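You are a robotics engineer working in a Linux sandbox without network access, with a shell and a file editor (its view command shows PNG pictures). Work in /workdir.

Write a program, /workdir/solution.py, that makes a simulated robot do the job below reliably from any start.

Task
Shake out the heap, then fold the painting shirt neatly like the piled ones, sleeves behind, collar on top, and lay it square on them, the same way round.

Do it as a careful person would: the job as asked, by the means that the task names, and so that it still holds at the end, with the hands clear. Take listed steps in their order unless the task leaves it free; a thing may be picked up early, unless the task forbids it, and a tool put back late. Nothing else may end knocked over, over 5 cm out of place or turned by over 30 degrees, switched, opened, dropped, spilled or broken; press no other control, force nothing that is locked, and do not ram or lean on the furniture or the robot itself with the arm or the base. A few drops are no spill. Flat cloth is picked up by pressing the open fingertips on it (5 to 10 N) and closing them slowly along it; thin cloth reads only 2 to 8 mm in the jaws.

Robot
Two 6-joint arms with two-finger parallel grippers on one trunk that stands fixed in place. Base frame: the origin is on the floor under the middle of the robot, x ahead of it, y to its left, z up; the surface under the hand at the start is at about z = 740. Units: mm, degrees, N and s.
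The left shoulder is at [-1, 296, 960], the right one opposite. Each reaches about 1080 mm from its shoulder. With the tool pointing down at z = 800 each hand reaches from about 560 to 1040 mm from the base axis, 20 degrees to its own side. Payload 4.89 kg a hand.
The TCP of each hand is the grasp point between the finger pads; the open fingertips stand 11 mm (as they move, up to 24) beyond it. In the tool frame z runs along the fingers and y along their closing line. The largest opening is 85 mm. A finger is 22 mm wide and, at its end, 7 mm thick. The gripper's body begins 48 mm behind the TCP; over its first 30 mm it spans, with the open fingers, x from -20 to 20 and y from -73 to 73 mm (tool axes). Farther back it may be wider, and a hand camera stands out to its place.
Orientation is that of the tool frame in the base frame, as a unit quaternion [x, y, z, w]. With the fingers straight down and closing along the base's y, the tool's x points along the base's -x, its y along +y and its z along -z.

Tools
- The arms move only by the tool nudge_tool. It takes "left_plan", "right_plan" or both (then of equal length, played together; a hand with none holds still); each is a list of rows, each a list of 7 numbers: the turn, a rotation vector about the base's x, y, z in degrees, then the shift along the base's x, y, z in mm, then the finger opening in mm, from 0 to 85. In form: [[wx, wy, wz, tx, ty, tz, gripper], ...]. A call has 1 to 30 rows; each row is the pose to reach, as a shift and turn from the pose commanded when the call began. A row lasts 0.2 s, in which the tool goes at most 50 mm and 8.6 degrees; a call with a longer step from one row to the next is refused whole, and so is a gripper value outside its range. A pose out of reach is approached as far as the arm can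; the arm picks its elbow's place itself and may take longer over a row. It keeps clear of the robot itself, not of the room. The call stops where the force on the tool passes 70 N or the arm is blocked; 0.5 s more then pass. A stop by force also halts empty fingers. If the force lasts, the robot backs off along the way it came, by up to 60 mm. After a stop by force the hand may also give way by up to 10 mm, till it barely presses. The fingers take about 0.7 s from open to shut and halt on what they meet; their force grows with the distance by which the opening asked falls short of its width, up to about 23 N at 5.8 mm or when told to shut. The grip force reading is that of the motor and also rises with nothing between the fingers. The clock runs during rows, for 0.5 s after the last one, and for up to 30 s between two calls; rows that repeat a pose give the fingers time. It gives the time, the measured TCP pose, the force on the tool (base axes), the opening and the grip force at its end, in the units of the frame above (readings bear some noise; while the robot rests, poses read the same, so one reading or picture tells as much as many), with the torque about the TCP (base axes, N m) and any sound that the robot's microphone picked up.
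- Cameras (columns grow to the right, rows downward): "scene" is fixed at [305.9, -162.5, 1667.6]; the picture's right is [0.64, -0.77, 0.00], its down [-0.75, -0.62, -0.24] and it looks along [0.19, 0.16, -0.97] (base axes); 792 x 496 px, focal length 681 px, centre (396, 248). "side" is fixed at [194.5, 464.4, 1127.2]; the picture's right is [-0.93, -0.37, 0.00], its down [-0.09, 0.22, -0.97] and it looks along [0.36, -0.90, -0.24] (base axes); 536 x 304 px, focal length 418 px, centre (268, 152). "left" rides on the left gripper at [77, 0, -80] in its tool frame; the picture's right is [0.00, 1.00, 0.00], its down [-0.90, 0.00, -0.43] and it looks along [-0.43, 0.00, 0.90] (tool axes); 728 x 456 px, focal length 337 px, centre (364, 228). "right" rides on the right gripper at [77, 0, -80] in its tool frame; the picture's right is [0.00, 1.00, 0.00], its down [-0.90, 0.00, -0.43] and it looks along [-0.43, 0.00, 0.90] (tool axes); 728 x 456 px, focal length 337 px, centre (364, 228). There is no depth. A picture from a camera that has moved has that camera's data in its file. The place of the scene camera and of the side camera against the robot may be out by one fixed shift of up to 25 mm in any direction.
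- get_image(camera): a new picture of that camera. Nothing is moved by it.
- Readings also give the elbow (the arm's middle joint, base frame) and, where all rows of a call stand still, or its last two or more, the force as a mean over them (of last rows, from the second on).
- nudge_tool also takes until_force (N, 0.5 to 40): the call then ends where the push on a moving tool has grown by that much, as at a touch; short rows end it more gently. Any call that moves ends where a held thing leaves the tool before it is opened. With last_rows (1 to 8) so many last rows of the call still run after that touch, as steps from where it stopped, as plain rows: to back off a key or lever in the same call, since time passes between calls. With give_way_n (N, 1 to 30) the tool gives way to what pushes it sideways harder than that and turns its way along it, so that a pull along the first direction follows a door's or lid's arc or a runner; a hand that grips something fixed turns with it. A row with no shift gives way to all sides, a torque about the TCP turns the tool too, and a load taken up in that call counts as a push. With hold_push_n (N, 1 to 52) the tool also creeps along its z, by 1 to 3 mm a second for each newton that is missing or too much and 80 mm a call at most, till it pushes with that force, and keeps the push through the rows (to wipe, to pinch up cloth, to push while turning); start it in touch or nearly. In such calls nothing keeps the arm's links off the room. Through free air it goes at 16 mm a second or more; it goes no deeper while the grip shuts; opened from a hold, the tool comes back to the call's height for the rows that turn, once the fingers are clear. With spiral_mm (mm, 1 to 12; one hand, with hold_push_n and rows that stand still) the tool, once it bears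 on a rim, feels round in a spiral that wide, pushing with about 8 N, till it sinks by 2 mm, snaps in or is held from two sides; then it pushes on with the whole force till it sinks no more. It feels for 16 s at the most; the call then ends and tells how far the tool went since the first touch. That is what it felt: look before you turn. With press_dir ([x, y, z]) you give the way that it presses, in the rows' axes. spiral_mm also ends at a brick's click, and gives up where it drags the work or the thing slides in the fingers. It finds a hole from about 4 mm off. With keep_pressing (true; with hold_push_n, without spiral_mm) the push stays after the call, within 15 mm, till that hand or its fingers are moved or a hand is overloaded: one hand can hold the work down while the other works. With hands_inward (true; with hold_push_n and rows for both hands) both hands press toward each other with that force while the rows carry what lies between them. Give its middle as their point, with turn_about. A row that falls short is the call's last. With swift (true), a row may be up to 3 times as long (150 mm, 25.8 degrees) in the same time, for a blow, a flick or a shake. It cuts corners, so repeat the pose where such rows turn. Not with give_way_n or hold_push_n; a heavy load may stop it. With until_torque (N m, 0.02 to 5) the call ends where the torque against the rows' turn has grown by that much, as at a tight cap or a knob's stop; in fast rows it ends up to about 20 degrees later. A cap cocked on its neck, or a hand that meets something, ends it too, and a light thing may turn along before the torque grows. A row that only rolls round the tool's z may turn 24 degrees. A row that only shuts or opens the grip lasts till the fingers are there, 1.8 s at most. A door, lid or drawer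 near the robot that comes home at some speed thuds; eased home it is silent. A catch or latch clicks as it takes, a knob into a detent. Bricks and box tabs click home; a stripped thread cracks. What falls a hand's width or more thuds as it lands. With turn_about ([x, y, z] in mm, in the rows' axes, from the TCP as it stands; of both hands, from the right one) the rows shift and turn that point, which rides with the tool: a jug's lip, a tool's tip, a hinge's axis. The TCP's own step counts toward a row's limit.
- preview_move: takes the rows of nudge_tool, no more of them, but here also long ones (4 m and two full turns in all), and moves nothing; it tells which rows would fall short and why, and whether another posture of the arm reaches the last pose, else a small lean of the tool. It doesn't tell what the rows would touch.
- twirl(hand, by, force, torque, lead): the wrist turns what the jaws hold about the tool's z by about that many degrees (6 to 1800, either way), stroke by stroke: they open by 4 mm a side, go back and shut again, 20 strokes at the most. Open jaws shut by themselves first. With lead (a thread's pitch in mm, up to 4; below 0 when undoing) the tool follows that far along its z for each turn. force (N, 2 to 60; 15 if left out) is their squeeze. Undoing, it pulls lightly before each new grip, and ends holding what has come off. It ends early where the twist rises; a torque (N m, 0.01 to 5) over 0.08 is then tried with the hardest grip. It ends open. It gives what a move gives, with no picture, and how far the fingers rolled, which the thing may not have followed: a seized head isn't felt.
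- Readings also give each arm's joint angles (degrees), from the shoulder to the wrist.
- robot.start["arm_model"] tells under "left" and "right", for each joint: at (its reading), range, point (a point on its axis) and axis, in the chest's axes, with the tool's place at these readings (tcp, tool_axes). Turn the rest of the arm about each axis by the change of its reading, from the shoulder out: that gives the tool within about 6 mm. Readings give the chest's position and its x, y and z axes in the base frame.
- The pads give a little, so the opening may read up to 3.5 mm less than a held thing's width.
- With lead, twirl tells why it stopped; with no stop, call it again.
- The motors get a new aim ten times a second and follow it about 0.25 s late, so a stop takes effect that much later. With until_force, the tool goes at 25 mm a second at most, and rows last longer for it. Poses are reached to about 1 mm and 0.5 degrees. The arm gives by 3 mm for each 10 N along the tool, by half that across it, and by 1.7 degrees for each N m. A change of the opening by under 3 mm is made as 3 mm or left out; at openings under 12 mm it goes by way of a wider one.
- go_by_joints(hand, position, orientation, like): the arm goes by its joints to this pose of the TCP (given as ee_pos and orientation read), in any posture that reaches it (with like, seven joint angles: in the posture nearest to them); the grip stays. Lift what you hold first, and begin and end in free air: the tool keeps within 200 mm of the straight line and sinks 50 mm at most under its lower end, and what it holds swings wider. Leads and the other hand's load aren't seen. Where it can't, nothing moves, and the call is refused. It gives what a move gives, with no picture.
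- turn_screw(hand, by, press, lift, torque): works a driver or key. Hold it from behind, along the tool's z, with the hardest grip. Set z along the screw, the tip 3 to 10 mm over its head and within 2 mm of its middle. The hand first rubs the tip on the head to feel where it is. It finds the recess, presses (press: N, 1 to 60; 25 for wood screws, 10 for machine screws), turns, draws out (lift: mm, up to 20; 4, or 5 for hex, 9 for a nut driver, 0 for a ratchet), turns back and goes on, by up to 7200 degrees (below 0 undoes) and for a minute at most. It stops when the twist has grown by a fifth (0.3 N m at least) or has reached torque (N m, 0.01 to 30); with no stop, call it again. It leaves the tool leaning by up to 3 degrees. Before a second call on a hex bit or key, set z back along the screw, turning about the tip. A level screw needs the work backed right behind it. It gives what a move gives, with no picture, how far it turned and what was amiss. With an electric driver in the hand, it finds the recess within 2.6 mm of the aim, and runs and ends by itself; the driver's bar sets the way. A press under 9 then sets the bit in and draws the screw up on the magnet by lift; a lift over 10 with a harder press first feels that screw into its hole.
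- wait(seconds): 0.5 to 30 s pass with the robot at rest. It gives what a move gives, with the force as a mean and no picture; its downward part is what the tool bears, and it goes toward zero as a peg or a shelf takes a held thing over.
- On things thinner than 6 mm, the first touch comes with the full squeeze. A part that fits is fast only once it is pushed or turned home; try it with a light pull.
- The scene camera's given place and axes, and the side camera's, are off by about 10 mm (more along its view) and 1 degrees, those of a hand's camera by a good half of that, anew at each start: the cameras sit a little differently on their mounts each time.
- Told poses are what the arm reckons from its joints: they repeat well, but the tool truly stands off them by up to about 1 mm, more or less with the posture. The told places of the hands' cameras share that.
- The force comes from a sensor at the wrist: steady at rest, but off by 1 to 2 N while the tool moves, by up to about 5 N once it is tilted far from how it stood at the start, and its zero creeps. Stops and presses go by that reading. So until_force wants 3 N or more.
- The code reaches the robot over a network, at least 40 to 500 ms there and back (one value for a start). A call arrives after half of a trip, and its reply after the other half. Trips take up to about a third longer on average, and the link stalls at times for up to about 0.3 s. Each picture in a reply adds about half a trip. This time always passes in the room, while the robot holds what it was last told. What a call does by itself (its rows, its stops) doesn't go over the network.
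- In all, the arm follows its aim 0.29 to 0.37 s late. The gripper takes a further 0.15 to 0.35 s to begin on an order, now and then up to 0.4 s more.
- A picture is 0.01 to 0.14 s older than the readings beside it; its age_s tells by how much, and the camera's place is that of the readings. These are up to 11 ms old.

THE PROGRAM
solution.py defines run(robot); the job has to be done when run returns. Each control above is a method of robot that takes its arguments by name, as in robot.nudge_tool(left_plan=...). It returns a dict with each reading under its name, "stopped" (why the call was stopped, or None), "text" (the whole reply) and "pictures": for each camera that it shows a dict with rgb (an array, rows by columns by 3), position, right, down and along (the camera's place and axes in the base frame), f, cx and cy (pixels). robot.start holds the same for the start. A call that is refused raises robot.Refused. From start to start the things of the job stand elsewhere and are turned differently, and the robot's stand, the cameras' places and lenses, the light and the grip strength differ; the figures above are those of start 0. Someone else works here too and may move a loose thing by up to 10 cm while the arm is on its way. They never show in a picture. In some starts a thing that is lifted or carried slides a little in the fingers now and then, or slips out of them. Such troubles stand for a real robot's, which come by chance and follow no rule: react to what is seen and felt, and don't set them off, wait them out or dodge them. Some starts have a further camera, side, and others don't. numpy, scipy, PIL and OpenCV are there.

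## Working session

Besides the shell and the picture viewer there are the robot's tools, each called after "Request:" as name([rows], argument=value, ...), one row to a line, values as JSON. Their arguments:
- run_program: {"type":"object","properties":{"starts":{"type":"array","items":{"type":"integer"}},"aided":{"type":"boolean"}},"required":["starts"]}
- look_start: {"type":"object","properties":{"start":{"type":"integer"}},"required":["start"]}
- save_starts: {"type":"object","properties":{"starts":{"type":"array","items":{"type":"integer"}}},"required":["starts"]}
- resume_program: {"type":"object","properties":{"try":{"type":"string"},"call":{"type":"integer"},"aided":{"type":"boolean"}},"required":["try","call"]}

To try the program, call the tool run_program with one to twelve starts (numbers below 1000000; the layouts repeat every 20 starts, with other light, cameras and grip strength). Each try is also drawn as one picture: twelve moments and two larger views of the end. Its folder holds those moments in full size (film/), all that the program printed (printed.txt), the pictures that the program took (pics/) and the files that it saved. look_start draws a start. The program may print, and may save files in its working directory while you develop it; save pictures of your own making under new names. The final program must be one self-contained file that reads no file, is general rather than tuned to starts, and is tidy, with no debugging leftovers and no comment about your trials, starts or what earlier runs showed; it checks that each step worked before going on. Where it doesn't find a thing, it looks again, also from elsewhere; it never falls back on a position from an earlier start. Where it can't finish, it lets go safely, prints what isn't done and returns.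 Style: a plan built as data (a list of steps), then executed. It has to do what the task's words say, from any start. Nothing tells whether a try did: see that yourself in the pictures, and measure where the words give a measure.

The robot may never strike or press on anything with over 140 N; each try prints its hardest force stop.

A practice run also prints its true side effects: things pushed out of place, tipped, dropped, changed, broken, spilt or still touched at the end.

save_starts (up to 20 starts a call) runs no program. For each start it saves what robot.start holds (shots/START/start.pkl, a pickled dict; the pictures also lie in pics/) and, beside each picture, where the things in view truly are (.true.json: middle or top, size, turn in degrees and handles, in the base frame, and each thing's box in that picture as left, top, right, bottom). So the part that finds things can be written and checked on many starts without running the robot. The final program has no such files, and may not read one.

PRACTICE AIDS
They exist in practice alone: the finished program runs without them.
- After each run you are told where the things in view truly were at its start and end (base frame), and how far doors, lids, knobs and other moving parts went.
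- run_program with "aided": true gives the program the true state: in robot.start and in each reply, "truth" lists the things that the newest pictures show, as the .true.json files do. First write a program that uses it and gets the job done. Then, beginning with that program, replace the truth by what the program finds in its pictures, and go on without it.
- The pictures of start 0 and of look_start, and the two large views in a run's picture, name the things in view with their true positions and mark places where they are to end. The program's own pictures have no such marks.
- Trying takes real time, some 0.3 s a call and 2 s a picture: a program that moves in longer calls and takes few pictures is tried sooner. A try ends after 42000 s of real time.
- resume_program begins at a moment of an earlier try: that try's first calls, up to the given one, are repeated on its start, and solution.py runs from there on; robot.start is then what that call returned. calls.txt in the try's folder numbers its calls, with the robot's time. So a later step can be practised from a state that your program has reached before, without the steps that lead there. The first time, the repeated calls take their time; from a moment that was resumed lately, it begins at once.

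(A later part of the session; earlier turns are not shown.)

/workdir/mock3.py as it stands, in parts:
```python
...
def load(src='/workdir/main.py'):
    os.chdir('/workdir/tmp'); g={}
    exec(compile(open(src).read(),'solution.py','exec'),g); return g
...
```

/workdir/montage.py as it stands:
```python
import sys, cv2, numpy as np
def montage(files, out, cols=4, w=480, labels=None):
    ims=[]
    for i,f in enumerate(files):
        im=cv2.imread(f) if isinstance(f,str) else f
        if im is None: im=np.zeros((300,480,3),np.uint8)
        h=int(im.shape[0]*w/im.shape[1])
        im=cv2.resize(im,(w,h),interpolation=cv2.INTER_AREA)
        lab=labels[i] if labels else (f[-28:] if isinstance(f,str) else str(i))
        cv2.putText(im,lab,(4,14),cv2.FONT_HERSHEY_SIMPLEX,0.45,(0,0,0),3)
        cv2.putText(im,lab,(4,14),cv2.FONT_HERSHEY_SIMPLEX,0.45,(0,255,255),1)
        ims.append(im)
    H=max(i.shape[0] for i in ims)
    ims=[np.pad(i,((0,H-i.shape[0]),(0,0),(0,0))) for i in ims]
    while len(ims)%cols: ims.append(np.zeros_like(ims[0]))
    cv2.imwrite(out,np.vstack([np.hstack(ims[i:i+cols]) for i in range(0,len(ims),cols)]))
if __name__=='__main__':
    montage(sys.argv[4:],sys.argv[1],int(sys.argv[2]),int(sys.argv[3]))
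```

```bash
cd /workdir && sed -n '108,147p;276,360p' runs/019_start1/solution.py; sed -n '/^def run/,$p' runs/012_start0/solution.py
```

```text
def low(p):
    R=rot_of(p); return 11*abs(R.apply(X)[2])+(p[6]/2+3)*abs(R.apply(Y)[2])
def pinch(b,grips,push=7,rows=1,clear=50,slide=None):
    b.move({h:[mod(p,dz=clear+low(p)),mod(p,dz=low(p)+4)] for h,p in grips.items()})
    ways={}
    for h,p in grips.items():
        q=b.pose(h); w=[q,q]
        if slide is not None:
            w+=[q]+[mod(q,d=slide[h]*i/3) for i in (1,2,3)]; q=w[-1]
        ways[h]=w+[mod(q,grip=p[6]*(1-i/rows)) for i in range(1,rows+1)]
    b.move(ways,hold_push_n=push,press_dir=[0,0,-1]); b.say('pinched')
def let_go(b,hands,opening=24,back=35):
    ways={}
    for h in hands:
        p=b.pose(h); q=mod(p,grip=opening); q[2]+=low(q)-low(p)
        ways[h]=[q,q,q,mod(q,back=back*.5,dz=20),mod(q,back=back*.5,dz=90,lean=q[4:6]*.5)]
    b.move(ways)
def abreast(c,w,z,lean=(0,0),yaw=90,out=0):
    return {h:P((c[0],c[1]+SIDE[h]*w/2),z,-SIDE[h]*yaw,(lean[0],lean[1]+SIDE[h]*out)) for h in HANDS}
def join(*stages): return {h:[s[h] for s in stages] for h in stages[0]}
def gap(b): return np.linalg.norm(b.pose('left')[:2]-b.pose('right')[:2])
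def spread(b,way,w0,wmax,yaw=90,L=440,endlean=40,yc=0,shakes=2,slack=8,zend=10,xend=None,pics=False):
    w=gap(b); z=TABLE+L+25
    b.move({h:mod(b.pose(h),dz=50) for h in HANDS}); b.say('lifted')
    if pics: b.pic('right'); b.pic('left')
    b.move(join(abreast((500,yc),max(w,220),TABLE+L*0.6,yaw=yaw),abreast((500,yc),w0,z,yaw=yaw)))
    b.move(abreast((500,yc),wmax,z,yaw=yaw),step=10,until_force=4); b.say('taut')
    w=gap(b)-slack; log('width',w)
    b.move(join(*[abreast((500+d*70,yc),w,z+d*15+10,yaw=yaw) for d in (1,-1)*shakes],abreast((500,yc),w,z,yaw=yaw)),step=148,swift=True,hold=2)
    if way<0:
        x1=xend or 318; x0=x1+L+5
        l0=-50 if L>380 else -20
        b.move(join(abreast((x0,yc),w,z,(l0,0),yaw),abreast((x0-60,yc),w,z-48,(l0,0),yaw),abreast((x1+30,yc),w,TABLE+zend+28,(-endlean,0),yaw),abreast((x1,yc),w,TABLE+zend,(-endlean,0),yaw)))
    else:
        x1=xend or 720; x0=x1-L-10
        b.move(join(abreast((x0,yc),w,z,(0,0),yaw),abreast((x0+60,yc),w,z-48,(0,0),yaw),abreast((x1-100,yc),w,TABLE+zend+95,(endlean/2,0),yaw),abreast((x1-30,yc),w,TABLE+zend+28,(endlean,0),yaw),abreast((x1,yc),w,TABLE+zend,(endlean,0),yaw)))
    b.say('laid')
    if pics: b.pic('right')
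    let_go(b,HANDS)
from scipy.optimize import least_squares
def edge_grip(point,out,yaw,lean=35,opening=30,before=22):
    return P(point+out*before,TABLE,wrap(2*(heading(out)+90),2*yaw)/2,out*lean,opening)
def hover(p): return mod(p,dz=110)
def release(b,away,opening=24,back=22):
    ways={}
    for h,d in away.items():
        p=b.pose(h); q=mod(p,grip=opening); q[2]+=low(q)-low(p)
        ways[h]=[q,q,q,mod(q,d=d*back,dz=6),mod(q,d=d*back,dz=40,lean=q[4:6]*.75),mod(q,d=d*back,dz=90,lean=q[4:6]*.4)]
    b.move(ways)
def arch(start,end,height,n=8):
    out=[]
    for t in np.linspace(0,1,n+1)[1:]:
        p=start+(end-start)*t; p[2]+=height*np.interp(t,[0,.125,.375,.5,.625,.875,1],[0,.33,.9,1,.9,.33,0]); out.append(p)
    return out
def fold_side(b,pts,f,length,side,HALF=94.5,pics=False):
    out=f.across*side; uv=f.of(pts)
    tip=extreme(pts[uv[:,0]<230],out); corner=extreme(pts[uv[:,0]>300],unit(out-f.up))
    vh=(uv[uv[:,0]>length-50,1]*side).max(); uh=f.of(corner)[0]-11
    log('fold',side,'tip',f.of(tip).round(),'corner',f.of(corner).round(),round(vh))
    far,near=HANDS[::side]; sleeve,hem=(far,near) if f.up[0]>0 else (near,far)
    grips={sleeve:edge_grip(tip,out,0,30),hem:edge_grip(f.at(uh,side*vh),out,0,30)}
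    ends={sleeve:f.at(108,side*(2*HALF-236+14)),hem:f.at(uh,side*(2*HALF-vh+14))}
    if near=='left': b.fly(right=hover(grips['right'])); b.fly(left=hover(grips['left']))
    else: b.fly(right=P((400,-150),1000,grip=30)); b.fly(left=hover(grips['left'])); b.fly(right=hover(grips['right']))
    pinch(b,grips,slide={h:-out*34 for h in HANDS})
    if pics: b.pic('right'); b.pic('left')
    ways={}
    for h in HANDS:
        p=b.pose(h); q=mod(p,xy=ends[h],z=TABLE+(20 if h==sleeve else 14),lean=-out*35)
        ways[h]=arch(p,q,.36*np.linalg.norm((q-p)[:2]))
    b.move(ways,step=30); b.say('folded')
    if pics: b.pic('right'); b.pic('left')
    release(b,{h:-out for h in HANDS})
    if near=='right': b.fly(right=P((400,-200),1000,grip=30))
def best_lean(b,make,leans=(35,30,25,20,14,8,0)):
    for lean in leans:
        if b.reaches(make(lean)): log('lean',lean); return lean
    raise Trouble('out of reach')
def fold_across(b,pts,f,length,pics=False,collar=False,U=36):
    uv=f.of(pts); end=(uv[:,0]>length-60)&(uv[:,0]<length-15); spots={}; ends={}; outs={}
    for h in HANDS:
        s=SIDE[h]; v=s*((uv[end,1]*s).max()-20); u=uv[abs(uv[:,1]-v)<8,0].max()
        outs[h]=unit(-f.up+.2*s*f.across); spots[h]=f.at(u,v); ends[h]=f.at(U,v)
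        log('across',h,round(u),round(v))
    grips=lambda lean:{h:edge_grip(spots[h],outs[h],-SIDE[h]*90,lean) for h in HANDS}
    b.fly(right=P((430,-200),1000,90,grip=30),left=P((430,200),1000,-90,grip=30))
    g=grips(best_lean(b,lambda lean:{h:[mod(p,dz=60),p] for h,p in grips(lean).items()}))
    b.fly(**{h:mod(p,dz=60) for h,p in g.items()})
    pinch(b,g,slide={h:-outs[h]*36 for h in HANDS},clear=20)
    if pics: b.pic('right'); b.pic('left')
    def path(lean):
        ways={}
        for h in HANDS:
            p=b.pose(h); q=mod(p,xy=ends[h],z=TABLE+24,lean=f.up*lean+SIDE[h]*f.across*7,yaw=wrap(2*(heading(f.up)+90),2*p[3])/2)
            ways[h]=arch(p,q,.40*np.linalg.norm((q-p)[:2]))
        return ways
    lean=best_lean(b,lambda lean:{h:w+[mod(w[-1],d=f.up*22,dz=15)] for h,w in path(lean).items()})
    b.move(path(lean),step=35); b.say('folded')
    if pics: b.pic('right'); b.pic('left')
    release(b,{h:f.up for h in HANDS})
    b.fly(right=P((500,-250),980,0,grip=30))
def flat_frame(pts):
    _,a,c=find_hems(pts)[0]; foot=(a+c)/2
    f=neck_frame(pts,foot,perp(c-a)); length=f.of(foot)[0]+3
    log('frame',f.origin.round(),round(heading(f.up),1),round(length)); return f,length
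def run(robot):
    global MOUNT
    b=Bot(robot); MOUNT=np.array([3.62, 4.62, 1.02, 0.15, 0.21, 0.38])
    try:
        pts=look(b); f=Frame(np.array([748.,17.]),(np.cos(np.radians(-3.2)),np.sin(np.radians(-3.2)))); length=434
        uv=f.of(pts); log([(u,uv[abs(uv[:,0]-u)<3,1].max().round(),uv[abs(uv[:,0]-u)<3,1].min().round()) for u in range(40,430,30)])
        fold_across(b,pts,f,length,pics=True)
        pts=look(b)
    except Trouble as e: print('trouble',e); log('trouble',e)
def runno(): return int(re.search(r'(\d+)_start',os.getcwd()).group(1))
def unit(v): v=np.asarray(v,float); return v/np.linalg.norm(v)
def perp(v): return np.array([-v[1],v[0]])
def heading(v): return np.degrees(np.arctan2(v[1],v[0]))
def wrap(a,about=0): return (a-about+180)%360-180+about
def P(xy,z,yaw=0,lean=(0,0),grip=0):
    """pose: fingertip place, yaw, lean of the hand's body (degrees, as a vector toward where it leans), opening"""
    return np.array([xy[0],xy[1],z,yaw,lean[0],lean[1],grip],float)
def rot_of(p): return Rot.from_rotvec([-p[5],p[4],0],degrees=True)*Rot.from_euler('z',p[3],degrees=True)*DOWN
def tcp_of(p): return p[:3]-rot_of(p).apply([0,0,TIP])
def mod(p,dz=0,d=(0,0),z=None,grip=None,lean=None,yaw=None,xy=None,back=0):
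    q=p.copy(); q[:3]-=rot_of(p).apply([0,0,back]); q[:2]+=d; q[2]+=dz
    if xy is not None: q[:2]=xy
    if z is not None: q[2]=z
    if grip is not None: q[6]=grip
    if lean is not None: q[4:6]=lean
    if yaw is not None: q[3]=yaw
    return q
class Bot:
    def __init__(s,robot):
        s.r=robot; s.last=robot.start; s.truth=robot.start.get('truth')
        s.grip={h:(0.0 if s.width(h)<11 else min(85.0,s.width(h))) for h in HANDS}
    def width(s,h): return s.last[h+'_grip_width']
    def pose(s,h):
        R=Rot.from_quat(s.last[h+'_orientation']); up=-R.apply(Z)
        t=np.degrees(np.arccos(np.clip(up[2],-1,1))); lean=up[:2]/max(np.linalg.norm(up[:2]),1e-9)*t
        yaw=(Rot.from_rotvec([lean[1],-lean[0],0],degrees=True)*R*DOWN.inv()).as_rotvec(degrees=True)[2]
        q=s.last[h+'_joint angles']
        tip=np.array(s.last[h+'_ee_pos'])-up*TIP
        return P(tip,tip[2],wrap(yaw,SIDE[h]*(q[6]-q[0])),lean,s.grip[h])
    def plan(s,h,poses):
        p0=np.array(s.last[h+'_ee_pos']); r0=Rot.from_quat(s.last[h+'_orientation'])
        return [[*map(float,(rot_of(p)*r0.inv()).as_rotvec(degrees=True)),*map(float,tcp_of(p)-p0),float(p[6])] for p in poses]
    def say(s,tag=''):
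        l=s.last
        log(f"[{tag}] t={l['time']} stop={l.get('stopped')}",*[f"{h[0]}:{np.round(s.pose(h)[:6]).astype(int).tolist()} F{l[h+'_wrist_force']} g{s.width(h)}" for h in HANDS])
    def shirt(s):
        for t in s.truth or []:
            if 'own_corners' in t: return t
    def move(s,ways,step=45,turn=8,hold=0,check=True,**kw):
        ways={h:np.atleast_2d(w) for h,w in ways.items()}
        at={h:s.pose(h) for h in ways}; rows={h:[] for h in ways}
        for k in range(len(next(iter(ways.values())))):
            n=1
            for h,w in ways.items():
                d=w[k]-at[h]; ang=np.hypot(d[3],np.linalg.norm(d[4:6]))
                n=max(n,int(np.ceil((np.linalg.norm(d[:3])+np.radians(ang)*TIP)/step)),int(np.ceil(ang/turn)))
            for h,w in ways.items():
                rows[h]+=[np.r_[(at[h]+(w[k]-at[h])*i/n)[:6],w[k][6]] for i in range(1,n+1)]; at[h]=w[k]
        for h in ways: rows[h]+=[rows[h][-1]]*hold
        n=len(rows[h]); size=int(np.ceil(n/np.ceil(n/30)))
        for h in ways:
            pass
        a=0
        while a<n:
            b=min(n,a+size)
            for h in ways:
                r0=rot_of(s.pose(h))
                b=min([b]+[i for i in range(a+1,b) if abs(rows[h][i][3]-s.pose(h)[3])>150])
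            s.last=s.r.nudge_tool(**{h+'_plan':s.plan(h,rows[h][a:b]) for h in ways},**kw)
            for h in ways: s.grip[h]=rows[h][b-1][6]
            if s.last.get('stopped'):
                if 'until_force' not in kw: s.say('STOPPED')
                if check and 'until_force' not in kw: raise Trouble(s.last['stopped'])
                return s.last['stopped']
            if check and 'hold_push_n' not in kw:
                for h in ways:
                    d=s.pose(h)-rows[h][b-1]
                    if np.linalg.norm(d[:3])>12 or np.linalg.norm(d[3:6])>6:
                        s.say('SHORT'); log(h,np.round(rows[h][b-1]),s.last['text'][:400]); raise Trouble(h+' short')
            a=b
    def go(s,left=None,right=None,**kw):
        return s.move({h:w for h,w in (('left',left),('right',right)) if w is not None},**kw)
    def fly(s,**ways): return s.move(ways,step=80,turn=20,swift=True,hold=1)
    def pic(s,cam):
        rep=s.r.get_image(camera=cam)
        if rep.get('truth'): s.truth=rep['truth']
        return rep['pictures'][cam]
def brief(b):
    s=b.shirt()
    return s and (s['own_corners'],s['neck'],s['lies_open'],s['top_z'])
PARK={'left':P((430,370),980,grip=85),'right':P((430,-420),1000,grip=85)}
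def view(b,x=560,y=-20,z=1150):
    b.fly(left=PARK['left'],right=P((x,y),z,0,(25,0),85)); p=b.pic('right'); log('VIEW',brief(b))
    return p
def low(p):
    R=rot_of(p); return 11*abs(R.apply(X)[2])+(p[6]/2+3)*abs(R.apply(Y)[2])
def pinch(b,grips,push=7,rows=1,clear=50,slide=None):
    b.move({h:[mod(p,dz=clear+low(p)),mod(p,dz=low(p)+4)] for h,p in grips.items()})
    ways={}
    for h,p in grips.items():
        q=b.pose(h); w=[q,q]
        if slide is not None:
            w+=[q]+[mod(q,d=slide[h]*i/3) for i in (1,2,3)]; q=w[-1]
        ways[h]=w+[mod(q,grip=p[6]*(1-i/rows)) for i in range(1,rows+1)]
    b.move(ways,hold_push_n=push,press_dir=[0,0,-1]); b.say('pinched')
def let_go(b,hands,opening=24,back=35):
    ways={}
    for h in hands:
        p=b.pose(h); q=mod(p,grip=opening); q[2]+=low(q)-low(p)
        ways[h]=[q,q,q,q,mod(q,back=back),mod(q,back=back,dz=70)]
    b.move(ways)
def abreast(c,w,z,lean=(0,0),yaw=90,out=0):
    return {h:P((c[0],c[1]+SIDE[h]*w/2),z,-SIDE[h]*yaw,(lean[0],lean[1]+SIDE[h]*out)) for h in HANDS}
def join(*stages): return {h:[s[h] for s in stages] for h in stages[0]}
def gap(b): return np.linalg.norm(b.pose('left')[:2]-b.pose('right')[:2])
def spread(b,way,w0,wmax,yaw=90,L=440,endlean=40,yc=0,shakes=2,slack=8,zend=10,xend=None,pics=False):
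    w=gap(b); z=TABLE+L+25
    b.move({h:mod(b.pose(h),dz=50) for h in HANDS}); b.say('lifted')
    if pics: b.pic('right'); b.pic('left')
    b.move(join(abreast((500,yc),max(w,220),TABLE+L*0.6,yaw=yaw),abreast((500,yc),w0,z,yaw=yaw)))
    b.move(abreast((500,yc),wmax,z,yaw=yaw),step=10,until_force=4); b.say('taut')
    w=gap(b)-slack; log('width',w)
    b.move(join(*[abreast((500+d*70,yc),w,z+d*15+10,yaw=yaw) for d in (1,-1)*shakes],abreast((500,yc),w,z,yaw=yaw)),step=148,swift=True,hold=2)
    if way<0:
        x1=xend or 318; x0=x1+L+5
        l0=-50 if L>380 else -20
        b.move(join(abreast((x0,yc),w,z,(l0,0),yaw),abreast((x0-60,yc),w,z-48,(l0,0),yaw),abreast((x1+30,yc),w,TABLE+zend+28,(-endlean,0),yaw),abreast((x1,yc),w,TABLE+zend,(-endlean,0),yaw)))
    else:
        x1=xend or 740; x0=x1-L-10
        b.move(join(abreast((x0,yc),w,z,(0,0),yaw),abreast((x0+60,yc),w,z-48,(0,0),yaw),abreast((x1-100,yc),w,TABLE+zend+95,(endlean/2,0),yaw),abreast((x1-30,yc),w,TABLE+zend+28,(endlean,0),yaw),abreast((x1,yc),w,TABLE+zend,(endlean,0),yaw)))
    b.say('laid')
    if pics: b.pic('right')
    let_go(b,HANDS)
def hem_grips(b,V):
    s=b.shirt(); oc=np.array(s['own_corners'])[:2,:2]; L,R=sorted(oc,key=lambda p:-p[1]); l=unit(L-R); a=perp(l)
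    if a@((L+R)/2-np.array(s['centre'][:2]))<0: a=-a
    th=wrap(heading(l)-90)
    op,inset,ln,yaw,side,sl=[(40,12,0,90,14,0),(40,0,0,90,14,0),(60,0,0,90,14,0),(30,-22,35,90,14,30),(40,9,30,0,10,0),(44,8,0,45,12,0)][V]
    g={h:P(c-a*inset-l*SIDE[h]*side,TABLE,th-SIDE[h]*yaw,a*ln,op) for h,c in (('left',L),('right',R))}
    return g,a,yaw,({h:-a*sl for h in HANDS} if sl else None)
def open_heap(b):
    b.fly(left=PARK['left'],right=P((540,-130),1150,0,(25,0),85)); b.pic('right'); log(brief(b))
    s=b.shirt(); c=np.array(s['centre'][:2]); T=sorted(np.array(s['own_corners'])[2:,:2],key=lambda p:-p[1]); l=unit(T[0]-T[1]); th=wrap(heading(l)-90)
    g={h:P(t-l*SIDE[h]*4,TABLE+2,th-SIDE[h]*90,l*SIDE[h]*12,36) for h,t in zip(HANDS,T)}
    b.fly(**{h:mod(p,z=900) for h,p in g.items()})
    pinch(b,g)
    spread(b,-1,360,520,L=340,endlean=0,xend=340,zend=25)
    view(b)
def run(robot):
    b=Bot(robot); n=variant(); V=n%6
    try:
        open_heap(b)
        for k in range(2):
            g,a,yaw,sl=hem_grips(b,V)
            b.fly(**{h:mod(p,z=880) for h,p in g.items()})
            pinch(b,g,slide=sl)
            way=-1 if a[0]>0 else 1
            spread(b,way,250,340,yaw=yaw,endlean=33 if (yaw==0 and way<0) else 38,pics=True,L=425)
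            view(b)
    except Trouble as e: print('trouble',e); log('trouble',e)
```

```bash
cd /workdir && for n in 0 1 2 3 4 5 6 7 8 9 10 11; do echo "== $n"; ls runs/012_start$n/pics | grep png | tr '\n' ' '; echo; grep -v "^\[" runs/012_start$n/log.txt | cut -c1-170 | tail -4; done
```

```text
== 0
000_left.png 000_right.png 000_scene.png 000_side.png 002_right.png 016_right.png 022_right.png 023_left.png 030_right.png 
right_ee_pos: [281.0, -155.9, 819.7]
right_orientation: [0.669, -0.667, 0.23, -0.232]
right_wris
trouble left short
== 1
000_left.png 000_right.png 000_scene.png 000_side.png 002_right.png 018_right.png 
([[496.0, -124.0, 741.0], [424.0, -133.0, 741.0], [368.0, -31.0, 741.0], [472.0, -206.0, 741.0]], [333.0, -107.0, 745.0], 0.2, 851.0)
width 427.2962743318504
VIEW ([[565.0, -170.0, 742.0], [562.0, 139.0, 742.0], [345.0, 231.0, 750.0], [323.0, -202.0, 754.0]], [431.0, -2.0, 742.0], 0.61, 779.0)
trouble stopped in row 2 (right hand): the arm was blocked; the commanded pose is now the measured one
== 2
000_left.png 000_right.png 000_scene.png 000_side.png 002_right.png 018_right.png 
([[496.0, -125.0, 741.0], [424.0, -133.0, 741.0], [368.0, -31.0, 741.0], [472.0, -206.0, 741.0]], [333.0, -107.0, 745.0], 0.2, 851.0)
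width 427.3965555106157
VIEW ([[572.0, -178.0, 742.0], [563.0, 131.0, 742.0], [315.0, 177.0, 749.0], [327.0, -220.0, 761.0]], [430.0, -34.0, 743.0], 0.62, 777.0)
trouble stopped in row 2 (right hand): the arm was blocked; the commanded pose is now the measured one
== 3
000_left.png 000_right.png 000_scene.png 000_side.png 002_right.png 016_right.png 
([[496.0, -124.0, 741.0], [424.0, -133.0, 741.0], [368.0, -31.0, 741.0], [472.0, -206.0, 741.0]], [333.0, -107.0, 745.0], 0.2, 851.0)
width 433.63240192083987
VIEW ([[561.0, -175.0, 742.0], [577.0, 126.0, 742.0], [348.0, 233.0, 741.0], [315.0, -210.0, 749.0]], [404.0, 7.0, 742.0], 0.62, 774.0)
trouble stopped in row 3 (right hand): the arm was blocked; the commanded pose is now the measured one
== 4
000_left.png 000_right.png 000_scene.png 000_side.png 002_right.png 017_right.png 
([[496.0, -124.0, 741.0], [424.0, -133.0, 741.0], [368.0, -31.0, 741.0], [472.0, -206.0, 741.0]], [333.0, -107.0, 745.0], 0.2, 851.0)
width 424.82853747874753
VIEW ([[569.0, -175.0, 742.0], [555.0, 140.0, 742.0], [346.0, 226.0, 752.0], [313.0, -205.0, 748.0]], [433.0, -6.0, 742.0], 0.6, 777.0)
trouble stopped in row 2 (right hand): the arm was blocked; the commanded pose is now the measured one
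== 5
000_left.png 000_right.png 000_scene.png 000_side.png 002_right.png 018_right.png 024_right.png 025_left.png 032_right.png 036_right.png 042_right.png 043_left.png 050_right.png 
left_joint angles: [10.1, 82.7, 0.0, 2.6, 48.1, 83.8, -37.1]
left_elbow: [473.9, 339.0, 1014.1]
left hand out of reach, approached as far as the arm can: row 5 (row 5: joint 3 at its end (1 
trouble left short
== 6
000_left.png 000_right.png 000_scene.png 000_side.png 002_right.png 017_right.png 
([[496.0, -124.0, 741.0], [424.0, -133.0, 741.0], [368.0, -31.0, 741.0], [472.0, -206.0, 741.0]], [333.0, -107.0, 745.0], 0.2, 851.0)
width 425.3947273336068
VIEW ([[570.0, -167.0, 742.0], [560.0, 146.0, 744.0], [340.0, 224.0, 755.0], [322.0, -209.0, 750.0]], [433.0, 0.0, 743.0], 0.61, 781.0)
trouble stopped in row 2 (right hand): the arm was blocked; the commanded pose is now the measured one
== 7
000_left.png 000_right.png 000_scene.png 000_side.png 002_right.png 016_right.png 
([[344.0, -115.0, 741.0], [416.0, -107.0, 741.0], [472.0, -209.0, 741.0], [368.0, -34.0, 741.0]], [507.0, -133.0, 745.0], 0.2, 851.0)
width 421.23451100522385
VIEW ([[542.0, 158.0, 744.0], [542.0, -148.0, 742.0], [338.0, -224.0, 748.0], [327.0, 195.0, 763.0]], [430.0, 1.0, 746.0], 0.58, 776.0)
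trouble stopped in row 2 (right hand): the arm was blocked; the commanded pose is now the measured one
== 8
000_left.png 000_right.png 000_scene.png 000_side.png 002_right.png 018_right.png 
([[496.0, -124.0, 741.0], [424.0, -133.0, 741.0], [368.0, -31.0, 741.0], [472.0, -206.0, 741.0]], [333.0, -107.0, 745.0], 0.2, 851.0)
width 423.2667187501547
VIEW ([[579.0, -176.0, 742.0], [552.0, 137.0, 742.0], [305.0, 178.0, 750.0], [340.0, -227.0, 758.0]], [433.0, -32.0, 742.0], 0.61, 779.0)
trouble stopped in row 3 (right hand): the arm was blocked; the commanded pose is now the measured one
== 9
000_left.png 000_right.png 000_scene.png 000_side.png 002_right.png 018_right.png 
([[496.0, -124.0, 741.0], [424.0, -133.0, 741.0], [368.0, -31.0, 741.0], [472.0, -206.0, 741.0]], [333.0, -107.0, 745.0], 0.2, 851.0)
width 422.5306004532727
VIEW ([[577.0, -171.0, 742.0], [564.0, 127.0, 747.0], [316.0, 184.0, 749.0], [332.0, -224.0, 757.0]], [430.0, -31.0, 742.0], 0.6, 775.0)
trouble stopped in row 2 (right hand): the arm was blocked; the commanded pose is now the measured one
== 10
000_left.png 000_right.png 000_scene.png 000_side.png 002_right.png 016_right.png 
([[344.0, -115.0, 741.0], [416.0, -107.0, 741.0], [472.0, -209.0, 741.0], [368.0, -34.0, 741.0]], [507.0, -133.0, 745.0], 0.2, 851.0)
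width 425.16467875887963
VIEW ([[537.0, 152.0, 744.0], [553.0, -136.0, 742.0], [337.0, -226.0, 748.0], [322.0, 201.0, 756.0]], [427.0, -10.0, 746.0], 0.59, 777.0)
trouble stopped in row 2 (right hand): the arm was blocked; the commanded pose is now the measured one
== 11
000_left.png 000_right.png 000_scene.png 000_side.png 002_right.png 017_right.png 024_right.png 025_left.png 032_right.png 036_right.png 042_right.png 043_left.png 050_right.png 
left_joint angles: [10.5, 83.7, 0.0, 1.2, 47.6, 83.6, -37.0]
left_elbow: [473.9, 336.0, 1006.9]
left hand out of reach, approached as far as the arm can: row 5 (row 5: joint 3 at its end (1
trouble left short
```

```bash
cd /workdir && for d in 012_start5 012_start11 012_start0 013_start1 014_start1 015_start1 016_start1 017_start2 017_start5 017_start7 017_start9 018_start1; do echo "== $d $(ls runs/$d/pics | grep png | grep -v ^000 | tr '\n' ' ' | sed 's/.png//g')"; grep -E "VIEW|laid|truth" runs/$d/log.txt | cut -c1-150 | sed 's/\.0//g'| head -8; done; sed -n '/^def run(/,$p' runs/017_start5/solution.py
```

```text
== 012_start5 002_right 018_right 024_right 025_left 032_right 036_right 042_right 043_left 050_right 
[laid] t=23 stop=None l:[339, 210, 766, -90, 0, 0] F[0.4, -2.4, 0.7] g3.9 r:[339, -210, 766, 90, 0, 0] F[0.4, 1.5, -1] g3.9
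VIEW ([[537, 167, 742], [547, -133, 742], [333, -221, 748], [327, 209, 755]], [427, -4, 746], 0.57, 777)
[laid] t=50 stop=None l:[318, 136, 752, -45, -38, 0] F[0.2, -3, -1.2] g3.7 r:[318, -136, 752, 45, -38, 0] F[-3.1, 2.3, 3.4] g4.4
VIEW ([[293, 143, 758], [285, -125, 758], [514, -157, 746], [573, 170, 748]], [689, -36, 742], 0.86, 773)
[laid] t=80.3 stop=None l:[739, 130, 751, -45, 38, 0] F[-0.7, -1.6, 2.7] g3.9 r:[739, -131, 751, 45, 38, 0] F[2.3, 0.5, -1.4] g2.8
== 012_start11 002_right 017_right 024_right 025_left 032_right 036_right 042_right 043_left 050_right 
[laid] t=24 stop=None l:[339, 210, 767, -90, 0, 0] F[0.3, -1.8, -0.1] g4 r:[339, -210, 767, 90, 0, 0] F[1.4, 1.3, -0.3] g3.6
VIEW ([[543, 159, 744], [537, -134, 742], [299, -174, 746], [340, 223, 766]], [432, 30, 746], 0.57, 778)
[laid] t=54 stop=None l:[317, 135, 753, -45, -38, 0] F[1.5, -1.4, 0.5] g4.4 r:[317, -135, 752, 45, -38, 0] F[0.4, -1.3, -1.6] g3.6
VIEW ([[322, 139, 757], [330, -137, 756], [569, -186, 747], [517, 152, 751]], [684, 20, 742], 0.77, 778)
[laid] t=86.3 stop=None l:[740, 126, 754, -45, 38, 0] F[2.2, -3.9, 3.6] g5.1 r:[740, -126, 752, 45, 38, 0] F[2, 5.8, 0.2] g3.2
== 012_start0 002_right 016_right 022_right 023_left 030_right 
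[laid] t=22.8 stop=None l:[339, 211, 766, -90, 0, 0] F[0.7, -1.2, -0.3] g3.9 r:[339, -211, 766, 90, 0, 0] F[0.8, 1.3, -0.6] g3.6
VIEW ([[571, -171, 742], [561, 140, 742], [345, 221, 752], [321, -206, 754]], [429, -6, 742], 0.61, 775)
[laid] t=47.2 stop=None l:[317, 155, 753, -90, -38, 0] F[1.8, -2.6, 0.2] g3.1 r:[318, -156, 752, 90, -38, 0] F[0.7, 3.6, 0.2] g3.1
== 013_start1 018_right 025_right 026_left 033_right 036_right 
VIEW ([[565, -170, 742], [562, 139, 742], [345, 231, 750], [323, -202, 754]], [431, -2, 742], 0.61, 779)
[laid] t=49.7 stop=None l:[325, 158, 752, -90, -38, 0] F[-0.3, -2.2, 0.1] g2 r:[325, -158, 752, 90, -38, 0] F[-0.4, 0.7, -0.1] g2
VIEW ([[310, -123, 767], [324, 175, 752], [595, 168, 747], [578, -160, 756]], [741, 7, 744], 0.82, 770)
== 014_start1 019_right 026_right 027_left 034_right 037_right 
VIEW ([[565, -170, 742], [562, 139, 742], [345, 231, 750], [323, -202, 754]], [431, -2, 742], 0.61, 779)
[laid] t=54.5 stop=None l:[325, 165, 752, -90, -38, 0] F[-0.5, -2, 0.6] g1.6 r:[325, -165, 752, 90, -38, 0] F[0, 0.5, -0.3] g1.6
VIEW ([[311, -103, 742], [326, 190, 751], [606, 213, 749], [607, -184, 753]], [743, 15, 742], 0.88, 771)
== 015_start1 019_right 026_right 027_left 034_right 037_right 
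VIEW ([[565, -170, 742], [562, 139, 742], [345, 231, 750], [323, -202, 754]], [431, -2, 742], 0.61, 779)
[laid] t=49.9 stop=None l:[325, 162, 751, 0, -33, 0] F[0, -2.2, 0.2] g2 r:[325, -162, 752, 0, -33, 0] F[-0.1, 0.9, -0.6] g1.6
VIEW ([[320, -158, 757], [321, 137, 762], [583, 183, 748], [615, -185, 757]], [740, 14, 743], 0.86, 770)
== 016_start1 019_right 026_right 027_left 034_right 037_right 
VIEW ([[565, -170, 742], [562, 139, 742], [345, 231, 750], [323, -202, 754]], [431, -2, 742], 0.61, 779)
[laid] t=49.3 stop=None l:[325, 147, 752, 0, -33, 0] F[0.4, -1.6, 1.7] g2.8 r:[325, -146, 752, 0, -33, -1] F[0.7, 1.1, 1.4] g2.8
VIEW ([[321, -140, 761], [331, 146, 760], [560, 210, 747], [577, -189, 748]], [704, 6, 743], 0.84, 769)
== 017_start2 002_right 005_right 009_right 012_right 016_right 019_right 023_right 026_right 
== 017_start5 002_right 005_right 009_right 012_right 016_right 019_right 022_right 026_right 
== 017_start7 002_right 005_right 009_right 012_right 015_right 019_right 022_right 026_right 
== 017_start9 002_right 005_right 009_right 013_right 017_right 021_right 024_right 
== 018_start1 038_right 041_right 044_right 047_right 051_right 054_right 058_right 061_right 064_right 069_right 077_right 078_left 081_right 082_left 088_right 094_right 095_left 098_right 099_left 104_right 
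VIEW ([[311, -103, 742], [326, 190, 751], [606, 213, 749], [607, -184, 753]], [743, 15, 742], 0.88, 771)
VIEW ([[311, -103, 742], [319, 81, 752], [637, -12, 749], [607, -184, 753]], [743, 15, 742], 0.73, 770)
VIEW ([[318, -6, 751], [319, 80, 753], [637, -6, 749], [643, 62, 758]], [743, 17, 743], 0.5, 772)
def run(robot):
    b=Bot(robot); mount=np.zeros(6)
    b.fly(left=PARK['left'],right=P((490,-450),1120,0,(15,0),85))
    p=b.pic('right'); top=Top(p,mount,780)
    rows=top.prints(); log(rows,[t for t in b.truth if 'folded' in t['name']])
    row=min(rows,key=lambda r:r[:,1].mean()); c=row.mean(0); pts=np.c_[row,[780]*4]; sights=[]
    for yaw,lean,d,off in [(0,(25,0),300,(50,0)),(70,(20,20),260,(30,0)),(70,(0,-12),330,(0,0)),(0,(-5,0),300,(0,100)),(-60,(15,-25),280,(40,-60)),(-60,(25,15),240,(0,0)),(0,(45,0),220,(0,-60))]:
        q=P((0,0),0,yaw,lean,85); ray=rot_of(q).apply([-.2,0,.98])
        eye=np.r_[c,780]-ray*d+[*off,0]
        q=eye_pose(eye[:2],eye[2],yaw,lean)
        rep=robot.preview_move(right_plan=b.plan('right',[q]))
        log(np.round(q),rep['text'][:150])
        if 'short' in rep['text']: continue
        b.fly(right=q); p=b.pic('right'); top=Top(p,mount,780)
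        rows=[r for r in top.prints() if np.linalg.norm(r.mean(0)-c)<50]
        if rows: sights.append((p,project(p,mount,np.c_[rows[0],[780]*4])))
    m,pts,rms=fit_mount(sights,pts); log('FIT',len(sights),np.round(m,2),np.round(pts,1).tolist(),round(rms,2))
```

```bash
cd /workdir && tail -6 runs/023_start16/calls.txt | cut -c1-400; tail -3 runs/023_start3/calls.txt | cut -c1-400; python3 -c "
import pickle
for n in range(20):
    s=pickle.load(open(f'shots/{n}/start.pkl','rb')); p=s['pictures']['scene']; print(n,[round(x) for x in p['position']],[round(x,2) for x in p['along']],round(p['f']),'side' in s['pictures'], end=' | ')
"; python3 -c "
from montage import montage
import glob
fs=[sorted(glob.glob(f'/workdir/runs/023_start{n}/film/*'))[-3:] for n in (16,3)]
print(fs)
"
```

```text
62 85.4 s preview_move
63 85.5 s preview_move
64 85.6 s preview_move
65 88.5 s nudge_tool
66 89.6 s nudge_tool
67 91.4 s nudge_tool
65 90.6 s nudge_tool
66 91.7 s nudge_tool
67 93.4 s nudge_tool
0 [306, -162, 1668] [np.float64(0.19), np.float64(0.16), np.float64(-0.97)] 681 True | 1 [106, -18, 2016] [np.float64(0.27), np.float64(-0.07), np.float64(-0.96)] 681 True | 2 [260, -152, 1632] [np.float64(0.15), np.float64(0.05), np.float64(-0.99)] 556 True | 3 [196, -77, 1646] [np.float64(0.31), np.float64(-0.02), np.float64(-0.95)] 587 True | 4 [333, -125, 1730] [np.float64(0.24), np.float64(-0.05), np.float64(-0.97)] 390 True | 5 [189, -291, 1656] [np.float64(0.33), np.float64(0.01), np.float64(-0.94)] 681 True | 6 [125, -56, 1630] [np.float64(0.36), np.float64(-0.09), np.float64(-0.93)] 680 True | 7 [254, -191, 1657] [np.float64(0.27), np.float64(0.02), np.float64(-0.96)] 538 True | 8 [648, -205, 1676] [np.float64(-0.39), np.float64(-0.09), np.float64(-0.92)] 678 True | 9 [244, -63, 1670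] [np.float64(0.27), np.float64(-0.07), np.float64(-0.96)] 515 True | 10 [360, -210, 1696] [np.float64(0.04), np.float64(0.3), np.float64(-0.95)] 681 True | 11 [-86, -86, 1981] [np.float64(0.44), np.float64(-0.06), np.float64(-0.9)] 681 True | 12 [147, 48, 1661] [np.float64(0.33), np.float64(-0.05), np.float64(-0.94)] 681 True | 13 [121, -182, 1668] [np.float64(0.36), np.float64(-0.03), np.float64(-0.93)] 681 True | 14 [169, -89, 1695] [np.float64(0.36), np.float64(0.03), np.float64(-0.93)] 554 True | 15 [302, -176, 1700] [np.float64(0.26), np.float64(-0.03), np.float64(-0.97)] 410 True | 16 [319, -28, 1676] [np.float64(0.22), np.float64(-0.11), np.float64(-0.97)] 460 True | 17 [329, -30, 1690] [np.float64(0.21), np.float64(-0.1), np.float64(-0.97)] 459 True | 18 [288, -227, 1688] [np.float64(0.11), np.float64(0.23), np.float64(-0.97)] 681 True | 19 [269, -165, 1672] [np.float64(0.17), np.float64(0.01), np.float64(-0.99)] 681 True | [['/workdir/runs/023_start16/film/09_75s.png', '/workdir/runs/023_start16/film/10_88s.png', '/workdir/runs/023_start16/film/11_91s.png'], ['/workdir/runs/023_start3/film/09_77s.png', '/workdir/runs/023_start3/film/10_91s.png', '/workdir/runs/023_start3/film/11_93s.png']]
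```

View /workdir/runs/023_start16/film.png

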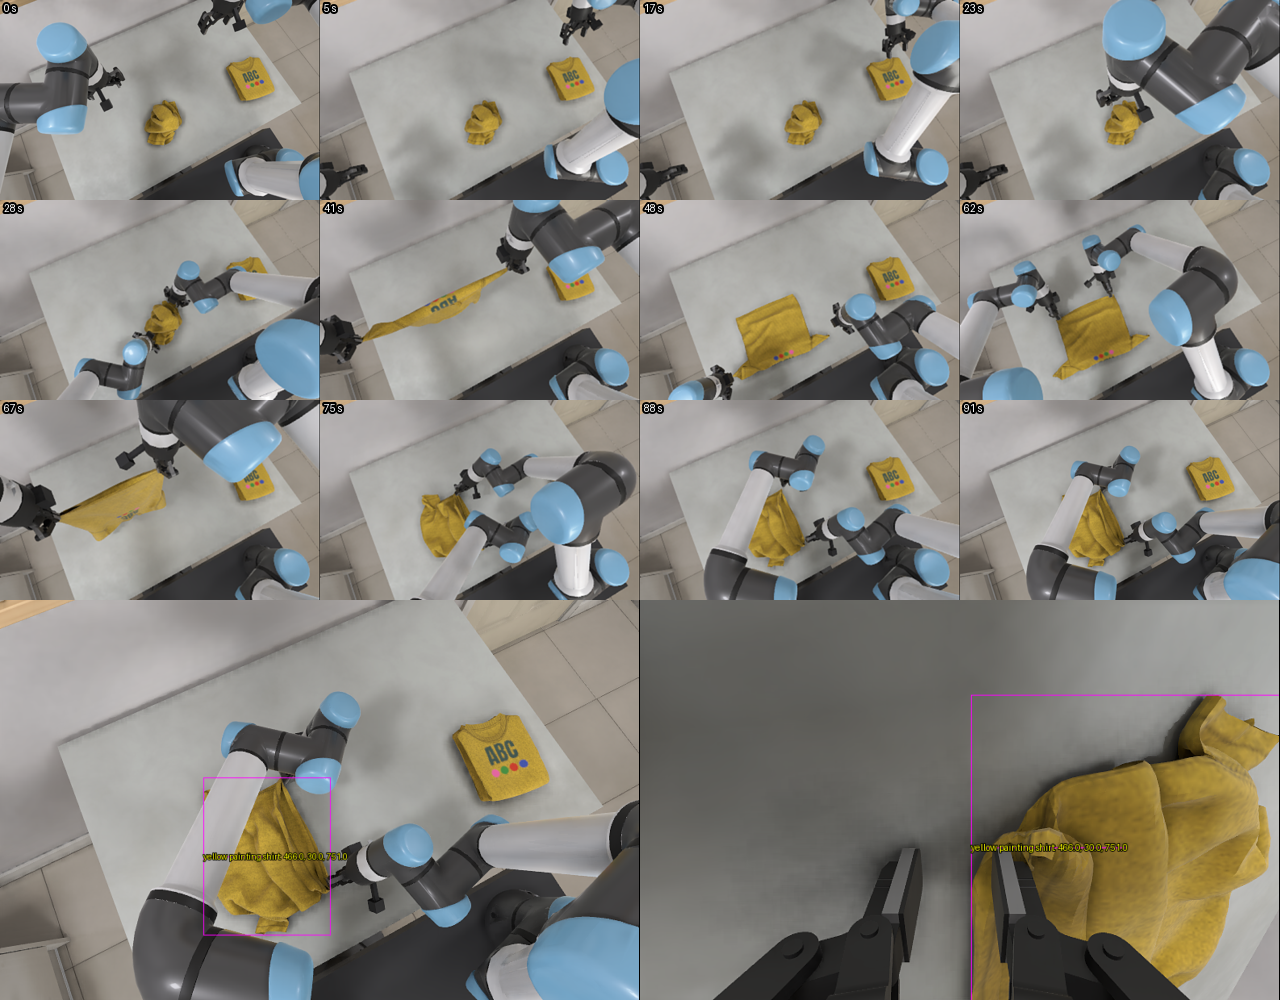

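```bash
cd /workdir && for d in 013 014 015 016; do grep -n "V=\|op,inset" runs/${d}_start1/solution.py | cut -c1-260; grep pinched runs/${d}_start1/log.txt | cut -c1-170; done; python3 -c "
from montage import montage
import glob
fs=[]
for d in ('013','014','015','016'):
    f=sorted(glob.glob(f'runs/{d}_start1/pics/*.png')); fs+=[f[-4],f[-3],f[-1]]
montage(fs,'tmp/m.png',3,560,[f[5:] for f in fs])"
```

```text
147:    op,inset,ln,yaw,side,sl=[(40,0,0,90,14,0),(30,-22,35,90,14,30),(40,9,35,0,10,0),(40,4,0,0,10,0)][V]
151:    b=Bot(robot); V=pick()
[pinched] t=35.8 stop=None l:[562, 125, 743, -89, 0, 0] F[-1.5, 0.3, 7.4] g2.0 r:[566, -156, 742, 90, 0, 0] F[-1.5, -0.4, 6.9] g2.0
147:    op,inset,ln,yaw,side,sl=[(40,0,0,90,14,0),(30,-22,35,90,14,30),(40,9,35,0,10,0),(40,4,0,0,10,0)][V]
151:    b=Bot(robot); V=pick()
[pinched] t=39.1 stop=None l:[555, 125, 744, -89, 35, 0] F[-0.8, -0.2, 7.4] g1.6 r:[557, -156, 745, 91, 35, 0] F[-0.3, 1.5, 7.0] g1.6
147:    op,inset,ln,yaw,side,sl=[(40,0,0,90,14,0),(30,-22,35,90,14,30),(40,9,35,0,10,0),(40,4,0,0,10,0)][V]
151:    b=Bot(robot); V=pick()
[pinched] t=35.9 stop=None l:[553, 129, 747, 1, 35, 1] F[-1.9, 0.0, 9.3] g2.0 r:[556, -160, 748, 0, 35, 0] F[0.2, 1.5, 5.9] g1.6
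147:    op,inset,ln,yaw,side,sl=[(40,0,0,90,14,0),(30,-22,35,90,14,30),(40,9,35,0,10,0),(40,4,0,0,10,0)][V]
151:    b=Bot(robot); V=pick()
[pinched] t=35.9 stop=None l:[558, 129, 743, 1, 0, 0] F[0.3, -2.5, 6.1] g3.2 r:[561, -159, 742, 0, 0, 0] F[-0.4, 2.4, 7.2] g3.2
```

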